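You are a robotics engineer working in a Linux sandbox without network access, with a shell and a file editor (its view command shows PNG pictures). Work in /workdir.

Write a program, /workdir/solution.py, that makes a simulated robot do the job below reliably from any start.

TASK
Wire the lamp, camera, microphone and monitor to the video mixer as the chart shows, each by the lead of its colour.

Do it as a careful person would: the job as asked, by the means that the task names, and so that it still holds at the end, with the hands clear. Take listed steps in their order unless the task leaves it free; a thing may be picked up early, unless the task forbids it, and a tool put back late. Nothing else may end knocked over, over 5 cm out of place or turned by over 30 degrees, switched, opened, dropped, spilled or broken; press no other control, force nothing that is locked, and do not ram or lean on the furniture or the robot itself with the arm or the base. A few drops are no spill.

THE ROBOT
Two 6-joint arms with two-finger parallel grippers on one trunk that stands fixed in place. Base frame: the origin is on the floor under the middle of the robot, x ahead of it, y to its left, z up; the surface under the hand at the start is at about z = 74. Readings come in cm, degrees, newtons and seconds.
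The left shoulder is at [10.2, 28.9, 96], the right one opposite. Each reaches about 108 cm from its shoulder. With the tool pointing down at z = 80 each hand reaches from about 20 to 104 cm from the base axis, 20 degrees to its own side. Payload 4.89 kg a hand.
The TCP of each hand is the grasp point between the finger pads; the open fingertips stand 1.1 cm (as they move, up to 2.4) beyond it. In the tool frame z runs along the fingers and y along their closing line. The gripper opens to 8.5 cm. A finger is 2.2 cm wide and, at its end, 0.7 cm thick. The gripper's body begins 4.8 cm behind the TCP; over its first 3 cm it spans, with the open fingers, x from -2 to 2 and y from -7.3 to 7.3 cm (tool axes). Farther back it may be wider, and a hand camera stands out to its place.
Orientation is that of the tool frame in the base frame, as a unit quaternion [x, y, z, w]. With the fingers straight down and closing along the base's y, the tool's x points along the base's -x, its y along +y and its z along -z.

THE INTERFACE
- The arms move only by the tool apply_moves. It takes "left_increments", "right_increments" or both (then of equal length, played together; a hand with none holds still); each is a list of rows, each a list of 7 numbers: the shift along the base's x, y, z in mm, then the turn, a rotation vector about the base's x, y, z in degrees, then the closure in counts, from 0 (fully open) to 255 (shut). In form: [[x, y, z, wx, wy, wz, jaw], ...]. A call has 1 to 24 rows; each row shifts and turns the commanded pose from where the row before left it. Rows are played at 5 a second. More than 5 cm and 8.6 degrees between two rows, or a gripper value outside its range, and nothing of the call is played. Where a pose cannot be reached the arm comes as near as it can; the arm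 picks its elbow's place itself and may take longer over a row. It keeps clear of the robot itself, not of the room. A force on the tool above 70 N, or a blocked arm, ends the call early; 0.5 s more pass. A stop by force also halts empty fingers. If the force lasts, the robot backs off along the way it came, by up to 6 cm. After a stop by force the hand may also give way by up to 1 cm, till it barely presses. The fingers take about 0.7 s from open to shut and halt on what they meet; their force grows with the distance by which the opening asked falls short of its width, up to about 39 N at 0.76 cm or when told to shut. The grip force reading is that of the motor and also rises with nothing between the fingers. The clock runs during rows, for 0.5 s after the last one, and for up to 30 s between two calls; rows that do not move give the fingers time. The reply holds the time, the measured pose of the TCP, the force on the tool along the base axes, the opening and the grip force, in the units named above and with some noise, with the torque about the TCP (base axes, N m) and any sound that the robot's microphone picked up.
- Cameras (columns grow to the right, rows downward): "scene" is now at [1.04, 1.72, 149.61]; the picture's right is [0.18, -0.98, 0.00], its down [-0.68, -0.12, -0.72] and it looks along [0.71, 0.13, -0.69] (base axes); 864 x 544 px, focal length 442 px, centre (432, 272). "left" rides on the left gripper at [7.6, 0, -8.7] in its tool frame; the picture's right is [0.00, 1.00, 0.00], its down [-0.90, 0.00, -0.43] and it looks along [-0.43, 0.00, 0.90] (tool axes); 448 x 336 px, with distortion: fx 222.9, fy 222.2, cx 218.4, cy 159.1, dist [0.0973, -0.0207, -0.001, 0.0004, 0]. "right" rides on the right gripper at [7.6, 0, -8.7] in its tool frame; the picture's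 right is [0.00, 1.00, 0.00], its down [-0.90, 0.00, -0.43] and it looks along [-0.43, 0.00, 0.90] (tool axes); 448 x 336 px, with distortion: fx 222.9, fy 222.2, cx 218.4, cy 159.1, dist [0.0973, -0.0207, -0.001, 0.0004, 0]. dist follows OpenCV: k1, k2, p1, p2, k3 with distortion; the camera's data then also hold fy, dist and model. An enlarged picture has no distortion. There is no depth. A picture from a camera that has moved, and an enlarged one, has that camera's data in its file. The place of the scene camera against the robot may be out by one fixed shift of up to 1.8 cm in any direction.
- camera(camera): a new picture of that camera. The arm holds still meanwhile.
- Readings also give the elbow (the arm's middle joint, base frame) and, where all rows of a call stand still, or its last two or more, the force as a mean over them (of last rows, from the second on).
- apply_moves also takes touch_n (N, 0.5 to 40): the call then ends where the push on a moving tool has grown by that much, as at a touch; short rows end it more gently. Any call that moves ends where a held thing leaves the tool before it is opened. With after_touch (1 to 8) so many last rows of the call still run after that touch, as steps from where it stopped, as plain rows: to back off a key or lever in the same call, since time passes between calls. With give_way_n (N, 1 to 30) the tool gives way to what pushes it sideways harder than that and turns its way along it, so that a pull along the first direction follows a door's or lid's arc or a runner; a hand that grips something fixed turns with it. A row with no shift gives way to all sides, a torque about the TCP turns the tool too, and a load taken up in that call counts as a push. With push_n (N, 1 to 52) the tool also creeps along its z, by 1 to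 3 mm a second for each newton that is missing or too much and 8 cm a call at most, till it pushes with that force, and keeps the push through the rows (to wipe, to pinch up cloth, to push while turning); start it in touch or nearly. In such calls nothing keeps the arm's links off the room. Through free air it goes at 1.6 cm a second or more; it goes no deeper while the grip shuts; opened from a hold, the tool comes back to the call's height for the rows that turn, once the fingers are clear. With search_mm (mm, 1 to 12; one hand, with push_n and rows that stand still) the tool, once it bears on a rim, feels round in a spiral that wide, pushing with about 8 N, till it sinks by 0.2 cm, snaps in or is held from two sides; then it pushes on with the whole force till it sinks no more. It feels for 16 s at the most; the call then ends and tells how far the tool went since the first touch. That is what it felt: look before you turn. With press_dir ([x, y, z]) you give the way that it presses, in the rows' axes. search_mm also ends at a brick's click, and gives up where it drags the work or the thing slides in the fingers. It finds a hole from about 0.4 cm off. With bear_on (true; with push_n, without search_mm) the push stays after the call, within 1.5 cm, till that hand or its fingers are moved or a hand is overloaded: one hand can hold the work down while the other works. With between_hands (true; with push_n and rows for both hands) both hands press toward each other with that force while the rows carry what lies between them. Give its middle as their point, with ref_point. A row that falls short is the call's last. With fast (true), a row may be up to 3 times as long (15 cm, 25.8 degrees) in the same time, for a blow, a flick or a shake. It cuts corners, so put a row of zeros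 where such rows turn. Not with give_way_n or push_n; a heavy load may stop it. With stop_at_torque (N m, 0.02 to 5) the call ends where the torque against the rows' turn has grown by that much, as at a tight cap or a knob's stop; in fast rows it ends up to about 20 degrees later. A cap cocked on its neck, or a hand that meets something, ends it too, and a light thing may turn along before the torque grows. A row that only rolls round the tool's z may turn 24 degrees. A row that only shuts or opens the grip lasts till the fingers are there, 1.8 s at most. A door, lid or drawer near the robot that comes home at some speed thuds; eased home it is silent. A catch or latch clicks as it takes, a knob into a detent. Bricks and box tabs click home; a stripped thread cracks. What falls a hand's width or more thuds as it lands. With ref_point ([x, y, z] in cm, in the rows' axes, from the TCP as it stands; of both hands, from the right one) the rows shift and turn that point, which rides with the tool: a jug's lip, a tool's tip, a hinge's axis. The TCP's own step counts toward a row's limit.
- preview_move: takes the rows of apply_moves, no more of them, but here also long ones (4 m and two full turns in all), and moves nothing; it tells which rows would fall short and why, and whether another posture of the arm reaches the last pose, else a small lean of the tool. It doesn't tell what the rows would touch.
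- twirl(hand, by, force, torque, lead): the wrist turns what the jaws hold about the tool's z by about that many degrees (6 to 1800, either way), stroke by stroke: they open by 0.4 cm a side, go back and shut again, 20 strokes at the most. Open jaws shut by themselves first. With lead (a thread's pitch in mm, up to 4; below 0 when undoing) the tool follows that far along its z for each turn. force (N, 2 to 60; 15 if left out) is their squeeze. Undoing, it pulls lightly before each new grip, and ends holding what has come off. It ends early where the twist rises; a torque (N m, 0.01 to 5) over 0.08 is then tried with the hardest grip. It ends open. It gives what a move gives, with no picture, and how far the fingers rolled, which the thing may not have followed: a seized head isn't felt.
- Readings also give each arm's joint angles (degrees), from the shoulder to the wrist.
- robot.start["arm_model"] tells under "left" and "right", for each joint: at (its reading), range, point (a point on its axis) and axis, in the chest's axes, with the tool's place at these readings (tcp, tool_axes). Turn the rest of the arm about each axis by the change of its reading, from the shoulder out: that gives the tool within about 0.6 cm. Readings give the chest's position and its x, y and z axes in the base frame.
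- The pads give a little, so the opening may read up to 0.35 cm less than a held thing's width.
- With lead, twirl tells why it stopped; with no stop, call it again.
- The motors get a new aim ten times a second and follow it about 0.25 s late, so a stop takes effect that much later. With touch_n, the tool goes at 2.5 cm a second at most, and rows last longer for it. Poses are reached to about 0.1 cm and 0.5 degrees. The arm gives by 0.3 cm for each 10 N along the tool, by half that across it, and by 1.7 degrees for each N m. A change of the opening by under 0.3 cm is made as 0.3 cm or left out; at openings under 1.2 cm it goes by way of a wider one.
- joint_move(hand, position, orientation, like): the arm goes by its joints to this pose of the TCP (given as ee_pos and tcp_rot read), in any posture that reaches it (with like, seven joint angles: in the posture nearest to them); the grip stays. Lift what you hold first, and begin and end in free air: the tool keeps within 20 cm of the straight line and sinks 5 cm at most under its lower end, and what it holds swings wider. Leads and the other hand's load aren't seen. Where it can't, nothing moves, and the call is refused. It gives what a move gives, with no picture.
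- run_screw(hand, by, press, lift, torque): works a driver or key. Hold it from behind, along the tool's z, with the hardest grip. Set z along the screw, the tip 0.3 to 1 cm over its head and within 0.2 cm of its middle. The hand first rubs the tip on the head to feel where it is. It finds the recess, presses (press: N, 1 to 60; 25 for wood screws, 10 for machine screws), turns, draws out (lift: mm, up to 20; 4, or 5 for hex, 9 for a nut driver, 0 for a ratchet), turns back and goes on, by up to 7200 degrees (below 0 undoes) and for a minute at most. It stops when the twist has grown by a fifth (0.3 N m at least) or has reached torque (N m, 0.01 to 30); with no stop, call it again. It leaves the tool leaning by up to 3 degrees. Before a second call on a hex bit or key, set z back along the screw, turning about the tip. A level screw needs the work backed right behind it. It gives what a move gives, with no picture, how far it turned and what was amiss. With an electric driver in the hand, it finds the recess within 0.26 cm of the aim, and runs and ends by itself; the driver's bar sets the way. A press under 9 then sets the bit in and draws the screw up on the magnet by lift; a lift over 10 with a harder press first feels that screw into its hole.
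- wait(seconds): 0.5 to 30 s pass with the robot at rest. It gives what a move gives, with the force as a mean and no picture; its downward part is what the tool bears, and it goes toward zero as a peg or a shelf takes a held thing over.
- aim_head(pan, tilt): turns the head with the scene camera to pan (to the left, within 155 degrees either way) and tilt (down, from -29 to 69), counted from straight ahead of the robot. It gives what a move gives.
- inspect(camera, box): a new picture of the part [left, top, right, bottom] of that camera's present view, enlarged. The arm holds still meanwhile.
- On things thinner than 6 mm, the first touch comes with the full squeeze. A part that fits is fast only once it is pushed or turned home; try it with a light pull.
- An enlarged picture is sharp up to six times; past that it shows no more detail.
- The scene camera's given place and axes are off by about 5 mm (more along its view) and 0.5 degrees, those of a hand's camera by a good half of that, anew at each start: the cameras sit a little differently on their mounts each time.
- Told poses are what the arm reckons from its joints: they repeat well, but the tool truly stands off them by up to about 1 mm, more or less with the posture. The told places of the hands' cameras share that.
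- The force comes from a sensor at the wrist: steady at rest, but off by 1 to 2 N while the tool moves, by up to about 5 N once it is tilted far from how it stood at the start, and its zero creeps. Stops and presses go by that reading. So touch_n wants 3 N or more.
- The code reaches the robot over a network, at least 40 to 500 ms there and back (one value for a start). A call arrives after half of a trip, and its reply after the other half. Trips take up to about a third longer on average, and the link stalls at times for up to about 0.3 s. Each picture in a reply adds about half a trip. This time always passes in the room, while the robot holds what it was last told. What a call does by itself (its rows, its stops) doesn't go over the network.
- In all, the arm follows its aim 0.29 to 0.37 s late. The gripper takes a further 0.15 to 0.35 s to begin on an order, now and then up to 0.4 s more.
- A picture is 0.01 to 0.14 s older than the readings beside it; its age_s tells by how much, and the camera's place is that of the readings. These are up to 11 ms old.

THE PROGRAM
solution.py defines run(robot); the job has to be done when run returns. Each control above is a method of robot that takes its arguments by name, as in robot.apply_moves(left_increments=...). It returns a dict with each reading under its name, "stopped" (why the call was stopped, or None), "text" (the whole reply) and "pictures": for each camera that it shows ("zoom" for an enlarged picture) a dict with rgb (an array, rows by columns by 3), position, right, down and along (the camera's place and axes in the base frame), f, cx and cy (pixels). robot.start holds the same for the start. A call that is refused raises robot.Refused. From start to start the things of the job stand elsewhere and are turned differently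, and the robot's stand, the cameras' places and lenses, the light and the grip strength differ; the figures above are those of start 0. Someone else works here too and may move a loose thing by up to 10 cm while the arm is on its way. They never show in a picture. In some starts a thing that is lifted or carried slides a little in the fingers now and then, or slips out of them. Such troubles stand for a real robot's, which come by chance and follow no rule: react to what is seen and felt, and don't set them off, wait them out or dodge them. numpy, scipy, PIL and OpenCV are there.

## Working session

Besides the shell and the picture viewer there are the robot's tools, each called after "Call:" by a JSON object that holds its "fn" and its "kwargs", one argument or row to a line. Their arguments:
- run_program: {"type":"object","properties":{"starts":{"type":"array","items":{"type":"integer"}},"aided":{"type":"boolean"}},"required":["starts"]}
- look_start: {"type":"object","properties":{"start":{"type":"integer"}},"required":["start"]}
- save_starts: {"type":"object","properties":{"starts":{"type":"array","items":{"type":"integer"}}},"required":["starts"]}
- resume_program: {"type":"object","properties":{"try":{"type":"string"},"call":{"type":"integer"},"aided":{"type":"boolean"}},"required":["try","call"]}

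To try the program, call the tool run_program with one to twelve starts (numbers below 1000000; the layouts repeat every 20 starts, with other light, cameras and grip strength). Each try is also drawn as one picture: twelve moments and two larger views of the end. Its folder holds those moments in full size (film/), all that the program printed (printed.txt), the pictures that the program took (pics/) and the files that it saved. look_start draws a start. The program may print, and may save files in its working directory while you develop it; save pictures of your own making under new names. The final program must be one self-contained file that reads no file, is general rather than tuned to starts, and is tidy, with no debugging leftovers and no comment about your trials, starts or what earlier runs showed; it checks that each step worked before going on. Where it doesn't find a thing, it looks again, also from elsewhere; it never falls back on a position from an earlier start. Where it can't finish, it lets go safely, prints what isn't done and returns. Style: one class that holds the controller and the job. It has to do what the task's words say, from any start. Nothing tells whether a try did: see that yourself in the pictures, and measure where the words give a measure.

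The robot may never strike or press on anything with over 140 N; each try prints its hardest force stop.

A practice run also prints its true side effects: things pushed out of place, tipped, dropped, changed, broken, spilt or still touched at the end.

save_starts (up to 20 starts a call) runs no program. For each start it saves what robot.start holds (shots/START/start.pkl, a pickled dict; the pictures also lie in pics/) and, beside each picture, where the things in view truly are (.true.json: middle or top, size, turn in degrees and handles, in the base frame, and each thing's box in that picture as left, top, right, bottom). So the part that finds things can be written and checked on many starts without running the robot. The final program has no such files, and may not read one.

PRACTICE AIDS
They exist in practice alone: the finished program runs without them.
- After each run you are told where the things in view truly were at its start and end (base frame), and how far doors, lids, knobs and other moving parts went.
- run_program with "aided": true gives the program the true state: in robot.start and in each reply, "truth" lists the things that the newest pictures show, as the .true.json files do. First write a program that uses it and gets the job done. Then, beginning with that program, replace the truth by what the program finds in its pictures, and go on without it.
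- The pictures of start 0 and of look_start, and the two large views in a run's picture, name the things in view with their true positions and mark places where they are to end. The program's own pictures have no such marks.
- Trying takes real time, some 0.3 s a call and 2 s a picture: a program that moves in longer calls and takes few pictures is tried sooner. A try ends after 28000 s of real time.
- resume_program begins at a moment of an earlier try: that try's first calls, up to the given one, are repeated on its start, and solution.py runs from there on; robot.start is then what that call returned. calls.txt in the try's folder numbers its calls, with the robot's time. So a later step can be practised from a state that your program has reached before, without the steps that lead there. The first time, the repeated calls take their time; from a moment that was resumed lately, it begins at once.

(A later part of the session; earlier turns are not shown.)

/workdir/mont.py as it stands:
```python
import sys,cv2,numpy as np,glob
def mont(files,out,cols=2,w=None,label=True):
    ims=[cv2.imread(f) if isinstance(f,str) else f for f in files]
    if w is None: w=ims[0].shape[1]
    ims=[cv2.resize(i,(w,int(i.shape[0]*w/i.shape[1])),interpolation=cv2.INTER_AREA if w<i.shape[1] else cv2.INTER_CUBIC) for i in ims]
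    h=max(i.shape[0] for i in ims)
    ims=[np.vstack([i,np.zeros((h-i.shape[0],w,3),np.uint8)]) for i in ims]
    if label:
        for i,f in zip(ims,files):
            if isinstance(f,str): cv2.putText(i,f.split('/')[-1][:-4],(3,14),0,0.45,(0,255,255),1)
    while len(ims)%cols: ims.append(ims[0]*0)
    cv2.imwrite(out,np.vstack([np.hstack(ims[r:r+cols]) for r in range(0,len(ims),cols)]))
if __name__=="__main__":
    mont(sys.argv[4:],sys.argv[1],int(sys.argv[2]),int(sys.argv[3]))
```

View /workdir/my/a.png

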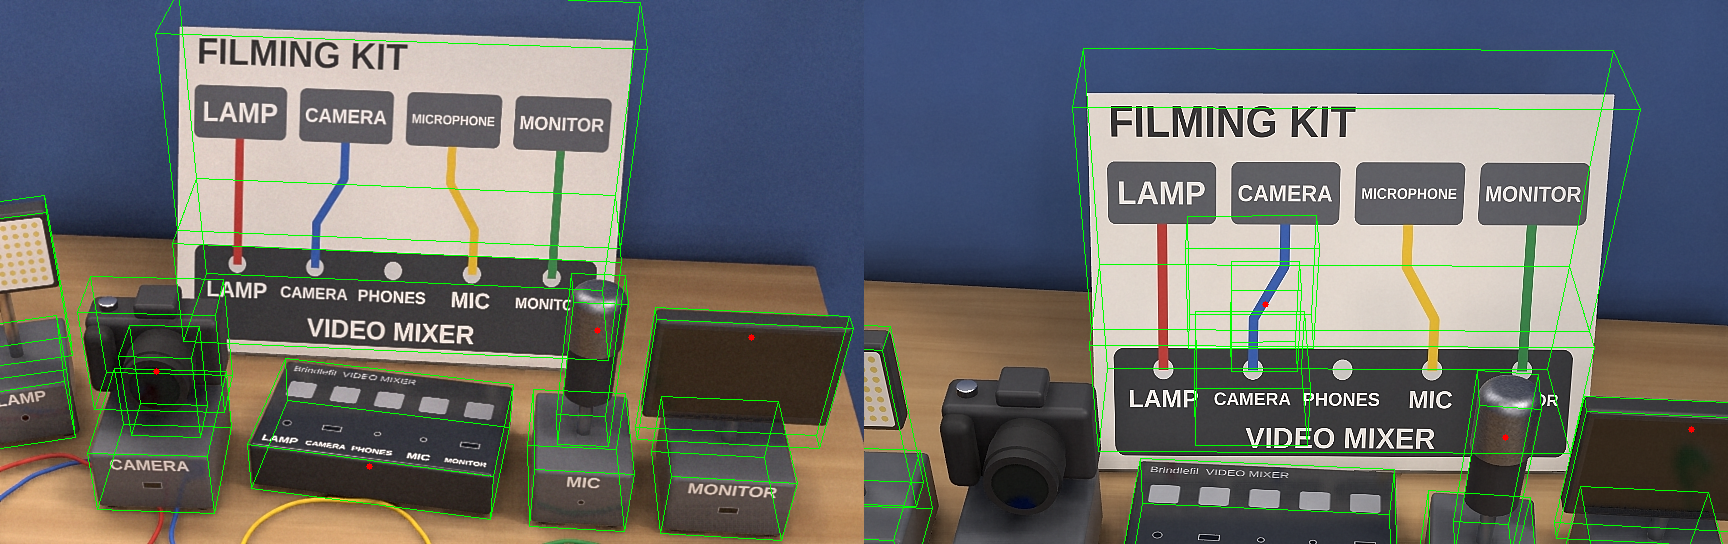

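```bash
cd /workdir; ls; wc -l src/*.py; cat lib.py; cat t5.py
```

```text
an.py
e1.py
e2.py
e3.py
last.sh
lib.py
mktruth.py
mont.py
my
pics
runs
shots
solution.py
src
start0
t1.py
t2.py
t3.py
t4.py
t5.py
truth.pkl
xlib.py
   60 src/a_geometry.py
  167 src/b_plates.py
  107 src/c_solids.py
   44 src/d_kit.py
   95 src/e_arm.py
  434 src/f_job.py
  907 total
import glob,json,pickle,time
for _f in sorted(glob.glob('/workdir/src/*.py')): exec(compile(open(_f).read(),_f,'exec'))
from mont import mont
def V(p):
    if isinstance(p,str):
        f=p.replace('.png',''); p=json.load(open(f+'.json')); p['rgb']=cv2.imread(f+'.png')[...,::-1]
    return make_view(p,p['position'],[p['right'],p['down'],p['along']])
def bgr(v): return np.ascontiguousarray(np.clip(v.rgb if hasattr(v,'rgb') else v,0,255).astype(np.uint8)[...,::-1])
np.set_printoptions(precision=2,suppress=True,linewidth=200)
def datas():
    for f in sorted(glob.glob('runs/01[34]_*/data.pkl')): yield f.split('start')[1][:3],pickle.load(open(f,'rb'))
def toolview(e):
    p=e['pic']; R=Rotation.from_quat(e['rot']).as_matrix()
    return make_view(p,R.T@(np.array(p['position'])-e['pos']),np.array([p['right'],p['down'],p['along']])@R)
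def calib(d):
    return {e['hand']:fit_mount(toolview(e),e['width']) for e in d['D'] if e['tag']=='finger'}
def CV(e,C,extra=(0,0,0)):
    p=e['pic']; R=Rotation.from_quat(e['rot']).as_matrix(); T,s,_=C[e['hand']]
    q=T.T@(R.T@(np.array(p['position'])-e['pos'])-s)+extra
    return make_view(p,e['pos']+R@q,np.array([p['right'],p['down'],p['along']])@R@T@R.T)
W=('LAMP','CAMERA','PHONES','MIC','MONITOR'); K=(BARREL,FLAT,JACK,JACK,FLAT)
def mixmarks(up=-2.32,size=1.1,widest=3.52): return tuple(label(w,r,up,size,widest) for w,r in zip(W,PORT_PLACES))+tuple(socket_mark(k,r) for k,r in zip(K,PORT_PLACES))
from lib import *
import sys
TR=pickle.load(open('truth.pkl','rb')); ims=[]
def overlay(w,views):
    im=np.max([w.from_above(v,v.rgb) for v in views],axis=0); im[w.room==0]*=.55; im=bgr(im)
    for word,l in w.leads.items():
        for p in l.plugs: cv2.arrowedLine(im,tuple(w.cells(p).astype(int)),tuple(w.cells(p[:3]+heading(p[3])*5).astype(int)),(0,0,0),2,tipLength=.3)
        for t,q in l.pinned_by: cv2.circle(im,tuple(w.cells(q).astype(int)),12,(255,0,255),2)
    return im[100:560,80:1000]
for n in range(200,212):
    w=Wiring(Record(start=pickle.load(open(f'shots/{n%20}/start.pkl','rb'))))
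    w.note=lambda *a:a[0] in('weak plug','track') and print(n,*a); w.dump=lambda v:ims.append(overlay(w,v))
    r=sorted(glob.glob(f'runs/01[134]_start{n}'))[-1]; fs=sorted(glob.glob(r+'/pics/*zoom.png')); vs=[V(f) for f in (fs[2:5] if '011_' in r else fs[:3])]
    assert w.search('CHART',vs[2:],range(88,121,8),range(-21,28,16)); w.read_chart(vs[2]); assert list(w.colours.values())==list(COLOURS)
    t=time.time()
    for word in list(w.things)[1:]: assert w.search(word,vs,range(66,97,6),range(-34,48,16)),word
    it=iter(vs); w.look=lambda *a:next(it); w.park=lambda:0; t1=time.time(); w.survey()
    e=[]
    for word,l in w.leads.items():
        for p in l.plugs:
            q=min([q for q in TR[n%20]['plugs'] if w.colours[word] in q['name']],key=lambda q:length(q['centre']-p[:3])); e.append([*(p[:2]-q['centre'][:2]),wrap(p[3]-q['yaw']+90)])
    e=np.array(e); print(n,len(e),np.abs(e-[*np.median(e,0)[:2],0]).max(0),[(k,[a for a,_ in l.pinned_by]) for k,l in w.leads.items() if l.pinned_by],round(t1-t,1),round(time.time()-t1,1))
mont(ims,'my/a.png',3,620)
```

```bash
cd /workdir; cat src/a_geometry.py src/b_plates.py
```

```text
"""Wires the lamp, camera, microphone and monitor to the video mixer.

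Lengths are in cm, angles in degrees, forces in newtons, places in the base frame.
"""
from functools import lru_cache
from itertools import product
from types import SimpleNamespace as Record

import cv2
import numpy as np
from scipy import ndimage
from scipy.optimize import least_squares, linear_sum_assignment, minimize
from scipy.spatial.transform import Rotation

UP = np.array([0.0, 0.0, 1.0])


# ---------------------------------------------------------------- geometry

def about_z(angle):
    c, s = np.cos(np.radians(angle)), np.sin(np.radians(angle))
    return np.array([[c, -s, 0], [s, c, 0], [0, 0, 1]])


def about_y(angle):
    c, s = np.cos(np.radians(angle)), np.sin(np.radians(angle))
    return np.array([[c, 0, s], [0, 1, 0], [-s, 0, c]])


def heading(angle):
    return about_z(angle)[:, 0]


def bearing(vector):
    return np.degrees(np.arctan2(vector[1], vector[0]))


def wrap(angle):
    return (angle + 180) % 360 - 180


def length(vector):
    return np.linalg.norm(vector, axis=-1)


def unit(vector):
    return vector / length(vector)


def climb(score, start, steps):
    """The parameters near start that maximise score, and that score."""
    start, steps = np.asarray(start, float), np.asarray(steps, float)
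    steps = np.diag(steps)[steps != 0] if steps.ndim == 1 else steps
    count = len(steps)
    options = dict(initial_simplex=np.vstack([np.zeros(count), np.eye(count)]),
                   xatol=0.02, fatol=1.0, maxfev=120 * count)
    best = minimize(lambda k: -score(start + k @ steps), np.zeros(count), method="Nelder-Mead", options=options)
    return start + best.x @ steps, -best.fun


# ---------------------------------------------------------------- pictures

def make_view(picture, position, axes):
    """A picture with the camera's place and its right, down and along axes as rows."""
    lens = np.array([[picture["f"], 0, picture["cx"]],
                     [0, picture.get("fy") or picture["f"], picture["cy"]], [0, 0, 1]])
    rgb = np.asarray(picture["rgb"], np.float32)
    return Record(rgb=rgb, white=np.sqrt(rgb.min(axis=2)), position=np.asarray(position, float),
                  axes=np.asarray(axes, float), matrix=lens @ np.asarray(axes, float), f=picture["f"])


def told_axes(picture):
    return Rotation.from_matrix([picture["right"], picture["down"], picture["along"]]).as_matrix()


def project(view, points):
    seen = (np.asarray(points) - view.position) @ view.matrix.T
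    return seen[..., :2] / seen[..., 2:]


def cropped(view, point, half):
    """The part of a view within half pixels of point."""
    left, top = np.clip(project(view, point) - half, 0, np.subtract(view.white.shape[::-1], 2 * half)).astype(int)
    part = np.s_[top:top + 2 * half, left:left + 2 * half]
    matrix = np.array([[1, 0, -left], [0, 1, -top], [0, 0, 1]]) @ view.matrix
    return Record(rgb=view.rgb[part], white=view.white[part], position=view.position, matrix=matrix, f=view.f)


def sample(image, pixels):
    return ndimage.map_coordinates(image, [pixels[..., 1], pixels[..., 0]], order=1, mode="nearest")


def slide_to_height(view, point, height):
    """Where the camera's ray through point meets the given height."""
    ray = point - view.position
    return view.position + ray * (height - view.position[2]) / ray[2]


def rectify(view, image, corner, right, down, size, cell, border=cv2.BORDER_REPLICATE):
    """The image as it would lie on a plane, in cells counted from corner."""
    mapping = view.matrix @ np.column_stack([right * cell, down * cell, corner - view.position])
    shrink = view.f * cell / length(corner - view.position)
    if shrink > 1.5:
        image = cv2.GaussianBlur(image, (0, 0), 0.35 * shrink)
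    return cv2.warpPerspective(image, mapping, tuple(int(n) for n in size),
                               flags=cv2.INTER_LINEAR | cv2.WARP_INVERSE_MAP, borderMode=border)


# ---------------------------------------------------------------- printed faces
# A face carries marks (shape, right, up, size) and has a pose (x, y, z, yaw).

def arc(first, last):
    return tuple(v for a in np.radians(np.linspace(first, last, 16))
                 for v in (39 + 27 * np.cos(a), 34.5 + 29 * np.sin(a)))


# Advance and strokes of bold capitals, in hundredths of the type size.
LETTERS = {
    "A": (72, (9, 6, 33, 63, 39, 63, 63, 6), (20, 23, 52, 23)),
    "C": (72, arc(32, 328)),
    "E": (67, (57, 63, 14, 63, 14, 6, 58, 6), (14, 35, 54, 35)),
    "H": (72, (14, 6, 14, 63), (58, 6, 58, 63), (14, 35, 58, 35)),
    "I": (28, (14, 6, 14, 63)),
    "L": (61, (14, 63, 14, 6, 53, 6)),
    "M": (83, (13, 6, 13, 63, 22, 63, 41.5, 6, 61, 63, 70, 63, 70, 6)),
    "N": (72, (13, 6, 13, 63, 18, 63, 54, 6, 59, 6, 59, 63)),
    "O": (78, arc(0, 360)),
    "P": (67, (14, 6, 14, 63, 42, 63, 52, 58, 56, 47, 52, 35, 42, 30, 14, 30)),
    "R": (72, (14, 6, 14, 63, 46, 63, 56, 58, 59, 48, 55, 37, 45, 32, 14, 32), (43, 32, 61, 6)),
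    "S": (67, (54, 53, 46, 62, 33, 64, 19, 61, 13, 51, 19, 41, 48, 30, 56, 20, 50, 9, 34, 5, 19, 8, 10, 18)),
    "T": (61, (6, 63, 55, 63), (30.5, 63, 30.5, 6)),
}


def label(word, right, up, size, widest):
    """The mark for a word, set smaller where it would grow wider than widest."""
    return word, right, up, min(size, 100 * widest / sum(LETTERS[c][0] for c in word))


def strokes(shape, right, up, size):
    """The lines of a mark as (points, thickness); thickness 0 fills them."""
    square = np.array([(-1, -1), (1, -1), (1, 1), (-1, 1), (-1, -1)]) / 2
    if shape == "block":
        lines = [(square * size, 0)]
    elif shape == "slot":
        lines = [(square * size, 0.07)]
    elif shape == "ring":
        lines = [(np.array([heading(a)[:2] for a in range(0, 361, 20)]) * size / 2, 0.07)]
    else:
        lines, pen = [], -sum(LETTERS[c][0] for c in shape) / 2
        for advance, *paths in (LETTERS[c] for c in shape):
            lines += [((np.reshape(p, (-1, 2)) + (pen, -34.5)) * size / 100, 0.13 * size) for p in paths]
            pen += advance
    return [(points + (right, up), thickness) for points, thickness in lines]


def band_pass(image):
    return cv2.GaussianBlur(image, (0, 0), 0.9) - cv2.GaussianBlur(image, (0, 0), 3.5)


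@lru_cache(maxsize=None)
def stencil(marks, cell):
    """How the marks should look in cells of this size, and the (right, up) of the first cell."""
    lines = [line for mark in marks for line in strokes(*mark)]
    points = np.vstack([p for p, _ in lines])
    low, high = points.min(axis=0) - 0.45, points.max(axis=0) + 0.45
    columns, rows = np.ceil((high - low) / cell).astype(int)
    fine = 8
    canvas = np.zeros((rows * fine, columns * fine), np.uint8)
    for points, thickness in lines:
        pixels = (points - (low[0], high[1])) * (1, -1) * fine / cell + (fine - 1) / 2
        pixels = [np.round(pixels * 16).astype(np.int32)]
        if thickness:
            cv2.polylines(canvas, pixels, False, 255, max(1, round(thickness * fine / cell)), shift=4)
        else:
            cv2.fillPoly(canvas, pixels, 255, shift=4)
    pattern = band_pass(cv2.resize(canvas, (columns, rows), interpolation=cv2.INTER_AREA).astype(np.float32))
    return pattern - pattern.mean(), (low[0], high[1])


def face_axes(face, pose):
    """The right and up directions on a face."""
    turn = about_z(pose[3])
    return -turn[:, 1], turn @ about_y(-face.slope)[:, 0]


def match_marks(view, face, marks, pose, cell, reach=0.0):
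    """Slides the marks in their plane by up to reach: the best likeness and the face's origin there."""
    pattern, (left, top) = stencil(marks, cell)
    right, up = face_axes(face, pose)
    extra = int(reach / cell)
    corner = pose[:3] + right * (left - extra * cell) + up * (top + extra * cell)
    seen = rectify(view, view.white, corner, right, -up, np.add(pattern.shape[::-1], 2 * extra), cell)
    seen = band_pass(seen) * face.ink
    seen /= np.sqrt(cv2.GaussianBlur(seen * seen, (0, 0), 5) + 0.15 ** 2)
    energy = cv2.boxFilter(seen * seen, -1, pattern.shape[::-1], anchor=(0, 0), normalize=False)
    likeness = cv2.matchTemplate(seen, pattern / np.linalg.norm(pattern), cv2.TM_CCORR)
    likeness /= np.sqrt(np.maximum(energy[:2 * extra + 1, :2 * extra + 1], 0.02 * pattern.size))
    _, best, _, (column, row) = cv2.minMaxLoc(likeness)
    return best, pose[:3] + (right * (column - extra) - up * (row - extra)) * cell


def fit_face(views, face, marks, pose, cell, free=(1, 1, 0, 1)):
    """Refines a face's pose; free scales the steps across, toward the camera, along its ray and in yaw."""
    ray = unit(pose[:3] - views[0].position)
    steps = np.array([[*heading(pose[3] + 90) * cell, 0], [*heading(pose[3]) * cell, 0],
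                      [*ray * 3 * cell, 0], [0, 0, 0, 1.5]])
    steps = np.array([step * k for step, k in zip(steps, free) if k])
    return climb(lambda p: np.mean([match_marks(v, face, marks, p, cell)[0] for v in views]), pose, steps)


def find_face(views, face, marks, guesses, cell, reach, possible=lambda place: True):
    """Looks for a face around each guessed pose: the best pose and its likeness."""
    found = []
    for view, guess in product(views, guesses):
        margin = reach * view.f / length(guess[:3] - view.position) / 2
        pixel = project(view, guess[:3])
        if np.all(pixel > -margin) and np.all(pixel < np.add(view.white.shape[::-1], margin)):
            likeness, place = match_marks(view, face, marks, guess, cell, reach)
            place = slide_to_height(view, place, guess[2])
            if possible(place):
                found.append((likeness, view, np.append(place, guess[3])))
    found.sort(key=lambda f: -f[0])
    fits = [fit_face([view], face, marks, pose, cell) for _, view, pose in found[:4]]
    return max(fits, key=lambda f: f[1], default=(None, 0.0))
```

```bash
cd /workdir; cat src/c_solids.py src/d_kit.py src/e_arm.py
```

```text
# ---------------------------------------------------------------- outlines of plugs and fingers

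COLOURS = ("red", "blue", "yellow", "green")
BODY_LENGTH, BODY_THICKNESS, SLEEVE_LENGTH = 3.0, 1.2, 1.0


def colour_map(rgb, colour):
    """From 0 to 1, how much each pixel has a lead's colour."""
    r, g, b = np.moveaxis(rgb, -1, 0)
    if colour == "yellow":
        main, rest = np.minimum(r, g), b + 0.5 * np.abs(r - g)
    else:
        main, *others = {"red": (r, g, b), "green": (g, r, b), "blue": (b, r, g)}[colour]
        rest = np.maximum(*others)
    middle = {"red": 0.40, "blue": 0.24, "yellow": 0.37, "green": 0.17}[colour]
    return np.clip(0.5 + ((main - rest) / (main + 30) - middle) / 0.24, 0, 1)


def rounded_box(size, radius):
    around = np.array([heading(a) * np.cos(e) + UP * np.sin(e)
                       for a in (0, 30, 60, 90) for e in np.radians((0, 30, 60))] + [UP])
    corner = np.asarray(size) / 2 - radius + radius * around
    return np.vstack([corner * signs for signs in product((-1, 1), repeat=3)])


def plug_solids(width, tip_size):
    """A plug's body, sleeve and metal tip about the body's middle, with the tip toward x."""
    sleeve = [(-BODY_LENGTH / 2 - back, *heading(a)[:2] * radius)
              for back, radius in ((0, 0.4), (SLEEVE_LENGTH, 0.26)) for a in range(0, 360, 30)]
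    return (rounded_box((BODY_LENGTH, width, BODY_THICKNESS), 0.2 if width > 2 else 0.3), np.array(sleeve),
            rounded_box(tip_size, 0.05) + ((BODY_LENGTH + tip_size[0]) / 2, 0, 0))


def pad_solids(opening):
    """The two pads of the open gripper in the tool frame."""
    shape = [(side * (0.6 + 0.5 * np.cos(a)), 0.65 + 0.5 * np.sin(a))
             for side in (-1, 1) for a in np.radians(range(0, 91, 15))] + [(-1.1, -2.6), (1.1, -2.6)]
    return [np.array([(x, side * (opening / 2 + y), z) for x, z in shape for y in (0, 0.68)]) for side in (-1, 1)]


def outline(view, solid):
    """Points along a convex solid's outline in the picture, their outward normals, and its length."""
    pixels = project(view, solid)
    hull = pixels[cv2.convexHull(pixels.astype(np.float32), returnPoints=False)[:, 0]]
    edges = np.roll(hull, -1, axis=0) - hull
    sizes = length(edges) + 1e-9
    ends = np.cumsum(sizes)
    along = (np.arange(160) + 0.5) * ends[-1] / 160
    k = np.searchsorted(ends, along)
    ways = edges[k] / sizes[k, None]
    return hull[k] + ways * (along - ends[k] + sizes[k])[:, None], ways[:, ::-1] * (1, -1), ends[-1]


def edge_contrast(view, image, gap, solids, cover=None):
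    """How much higher the image is just inside the solids' outlines than outside; cover should be low inside."""
    lines = [outline(view, solid) for solid in solids]
    whole, total = sum(size for _, _, size in lines), 0.0
    if cover is not None:
        rim, out, size = outline(view, cover)
        total += size * np.mean(sample(image, rim + gap * out) - sample(image, rim - gap * out))
    for points, normals, size in lines:
        steps = sample(image, points - gap * normals) - sample(image, points + gap * normals)
        if cover is not None:
            beyond = np.max(points @ out[::4].T - np.sum(rim * out, axis=1)[::4], axis=1)
            steps = steps * np.clip(beyond / 3, 0, 1)
        total += size * np.mean(steps)
    return total / whole


def fit_outline(views, maps, solids, start, steps, blurs):
    """Moves solids(parameters, view), from coarse to fine, onto the edges in each view's map."""
    for blur in blurs:
        images = [cv2.GaussianBlur(m, (0, 0), 0.7 * blur) for m in maps]
        start, score = climb(lambda p: np.mean([edge_contrast(v, i, blur, *solids(p, v)) for v, i in zip(views, images)]),
                             start, np.asarray(steps) * blur / blurs[0])
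    return start, score


def plug_axes(pose):
    """A plug's pose is its body's middle, the bearing of its tip and how far the tip dips."""
    return about_z(pose[3]) @ about_y(pose[4])


def fit_plug(views, colour, kind, pose, steps, blurs):
    def solids(p, view):
        axes = plug_axes(p)
        body, sleeve, tip = (solid @ axes.T + p[:3] for solid in kind.solids)
        return (body, sleeve), tip if (view.position - p[:3]) @ axes[:, 0] > BODY_LENGTH / 2 else None

    return fit_outline(views, [colour_map(v.rgb, colour) for v in views], solids, pose, steps, blurs)


def fit_mount(view, opening):
    """The turn and shift that bring the pads to where a view, given in the tool frame, shows them."""
    r, g, b = np.moveaxis(view.rgb, -1, 0)
    warmth = r - 0.7 * b
    finger = np.clip(1.5 - warmth / np.percentile(warmth, 70) / 0.62, 0, 1)
    pads = pad_solids(opening)

    def turn(p):
        return Rotation.from_rotvec(unit(view.position) * p[3], degrees=True).as_matrix()

    best, score = fit_outline([view], [finger], lambda p, _: ([pad @ turn(p).T + p[:3] for pad in pads],),
                              np.zeros(4), (0.25, 0.25, 0.25, 1.0), (10, 4, 1.5))
    return turn(best), best[:3], score


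# ---------------------------------------------------------------- the kit

def describe_plug(width, tip_size, socket):
    return Record(width=width, tip=tip_size[0], solids=plug_solids(width, tip_size), socket=socket)


FLAT = describe_plug(2.1, (0.9, 1.4, 0.45), ("slot", (1.61, 0.65)))
BARREL = describe_plug(1.2, (1.0, 0.55, 0.55), ("ring", 0.74))
JACK = describe_plug(1.2, (1.4, 0.35, 0.35), ("ring", 0.54))


def socket_mark(plug, right=0.0):
    return plug.socket[0], right, 0.0, plug.socket[1]


def port_label(word, right):
    return label(word, right, -2.32, 1.1, 3.52)


def describe_device(word, title, plug, depth, width, lever, *tops):
    return Record(word=word, title=title, plug=plug, slope=90, ink=1, height=3.0, cell=0.13, lever=np.array(lever),
                  marks=(label(word, -0.02, 2.12, 1.52, 8.0), socket_mark(plug)),
                  boxes=np.array([((0, -width / 2, -3), (depth, width / 2, 3.2)), *tops]))


# A thing's frame has x pointing into it and its origin in the socket (the mixer's middle one), at height
# over the table. Boxes are (low, high) corners, the base first; a push at lever tips the thing back.
DEVICES = (
    describe_device("LAMP", "LAMP", BARREL, 11, 8, (4.5, 0, 16.0), ((4.0, -5, 3.2), (7.0, 5, 17.5))),
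    describe_device("CAMERA", "CAMERA", FLAT, 12, 10, (2.5, -1.1, 10.0),
                    ((2.5, -4, 3.2), (7, 1.8, 11.2)), ((6, -5.6, 3.2), (11.4, 5.6, 13))),
    describe_device("MIC", "MICROPHONE", JACK, 11, 8, (3.45, 0, 14.5), ((3.45, -2.1, 3.2), (7.55, 2.1, 17))),
    describe_device("MONITOR", "MONITOR", FLAT, 11, 10, (4.65, 0, 13.8), ((4.65, -7.5, 3.2), (6.4, 7.5, 15))),
)
PORT_PLACES = (-8.0, -4.0, 0.0, 4.0, 8.0)
MIXER = Record(word="MIXER", slope=0, ink=1, height=4.8, cell=0.25, lever=np.array((-3.7, 0, -0.7)),
               marks=tuple(("block", right, 4.97, (2.43, 2.25)) for right in PORT_PLACES),
               boxes=np.array([((-3.7, -10.5, -4.8), (9.3, 10.5, 0))]))
CHART_PLACES = (-14.25, -4.75, 4.75, 14.25)
CHART = Record(word="CHART", slope=78, ink=-1, height=23.5, cell=0.25,
               marks=tuple(("block", right, 0.0, (8.3, 4.55)) for right in CHART_PLACES),
               boxes=np.array([((-5, -21, -23.5), (8, 21, -11)), ((-2.4, -21, -11), (8, 21, 8))]))


# ---------------------------------------------------------------- the arms
# A hand's pose is (x, y, z, yaw, lean, spin): the fingers point down, swung toward yaw by lean.
# Without spin the hand's camera is on the side away from yaw. Yaw and spin count on past a full turn.

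SIDES = {"left": 1, "right": -1}
PARKED = {"left": np.array([38.0, 58, 103, 0, 0, 0]), "right": np.array([38.0, -56, 103, 0, 0, 0])}
FULL_OPENING, PAD_REACH, PAD_HALF_WIDTH = 8.5, 2.4, 1.1
STIFFNESS = 33.0


def tool_axes(pose):
    return about_z(pose[3]) @ about_y(-pose[4]) @ about_z(pose[5]) @ np.diag([-1.0, 1, -1])


def shifted(pose, shift):
    return np.concatenate([pose[:3] + shift, pose[3:]])


def jaw_counts(opening):
    return int(np.clip(round(253 - opening * 253 / FULL_OPENING), 0, 255)) if opening else 255


def stepped(poses, shift, turn):
    """The way from the first pose through the others, in steps of at most shift and turn."""
    for a, b in zip(poses, poses[1:]):
        yaw, lean, spin = (b - a)[3:]
        swing = abs(yaw + spin) + abs(spin) * np.radians(max(abs(a[4]), abs(b[4])))
        count = max(1, int(np.ceil(max(length((b - a)[:3]) / shift, np.hypot(swing, lean) / turn))))
        yield from (a + (b - a) * (k + 1) / count for k in range(count))


@lru_cache(maxsize=None)
def hand_balls(opening):
    """Balls (x, y, z, radius) in the tool frame that cover the hand behind its fingertips."""
    half = opening / 2
    sided = [(0, half + 0.6, -0.2, 1.1), (0, half + 1.0, -2.2, 1.7), (0, 3 + half / 2, -4.8, 2.1),
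             (0, 4.2 + half / 5, -7.8, 2.3), (8.1, 1.1, -9.8, 2.4)]
    middle = [(0, 0, -6.5, 2.2), (-4.2, 0, -10, 2.2), *((0, 0, -z, 4.3) for z in (12, 16, 20)),
              (0, 0, -24, 5), (0, 0, -27, 4.5)]
    return np.array(middle + sided + [(x, -y, z, r) for x, y, z, r in sided], float)


def arm_balls(hand, pose, opening):
    """Balls that cover the hand and forearm at a pose, and the wrist's roll; None where it is out of reach."""
    side, axes = SIDES[hand], tool_axes(pose)
    shoulder, wrist = np.array([6.0, 42.0 * side, 96.0]), pose[:3] - 24.21 * axes[:, 2]
    spread = length((wrist - shoulder)[:2])
    if spread < 22:
        return None
    ahead = heading(bearing(wrist - shoulder) + side * np.degrees(np.arcsin(13.39 / spread)))
    across = np.cross(UP, ahead)
    if abs(axes[:, 2] @ across) > 0.9:
        return None
    link = unit(np.cross(axes[:, 2], across))
    knuckle = wrist - 10 * link + 12.7 * side * across
    out, rise = (knuckle - shoulder) @ ahead, (knuckle - shoulder)[2]
    span = np.hypot(out, rise)
    if not 22 < span < 80.8:
        return None
    raised = np.arctan2(rise, out) + np.arccos((span ** 2 + 42.5 ** 2 - 39.2 ** 2) / (2 * span * 42.5))
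    elbow = shoulder + 42.5 * (np.cos(raised) * ahead + np.sin(raised) * UP)
    links = np.vstack([np.linspace(wrist - 10 * link, knuckle, 3), np.linspace(knuckle, elbow, 7)[1:]])
    balls = hand_balls(opening).copy()
    balls[:, :3] = balls[:, :3] @ axes.T + pose[:3]
    roll = np.degrees(np.arctan2(-axes[:, 0] @ np.cross(link, axes[:, 2]), -axes[:, 0] @ link))
    return np.vstack([balls, np.column_stack([links, np.full(len(links), 5.2)])]), roll


def unwound(hand, pose):
    """The same pose with its yaw counted so that the wrist stays within its range."""
    straight = bearing(pose[:2] - (6, 42 * SIDES[hand])) + 12 * SIDES[hand]
    arm = arm_balls(hand, pose, 0)
    turns = round((pose[3] + pose[5] - straight - (arm[1] if arm else 0)) / 360)
    return pose - (0, 0, 0, 360 * turns, 0, 0)


def box_gap(balls, pose, boxes):
    local = ((balls[:, :3] - pose[:3]) @ about_z(pose[3]))[:, None]
    outside = np.maximum(np.maximum(boxes[:, 0] - local, local - boxes[:, 1]), 0)
    return np.min(length(outside) - balls[:, 3:])


def ball_gap(some, others):
    return np.min(length(some[:, None, :3] - others[:, :3]) - some[:, 3:] - others[:, 3])


def grip_pose(hand, plug, toward_tip, lean, floor):
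    """The hand on a plug, its camera toward the tip or the cable, leaning toward the cable, the pads down to floor."""
    c, s = np.cos(np.radians(lean)), np.sin(np.radians(lean))
    ahead = min(1.25 - PAD_REACH * s - PAD_HALF_WIDTH * c, -PAD_REACH * s)
    place = plug[:3] + ahead * heading(plug[3])
    height = floor + PAD_REACH * c + PAD_HALF_WIDTH * abs(s)
    return unwound(hand, np.array([*place[:2], height, plug[3] + 180 * toward_tip, -lean if toward_tip else lean, 0]))
```

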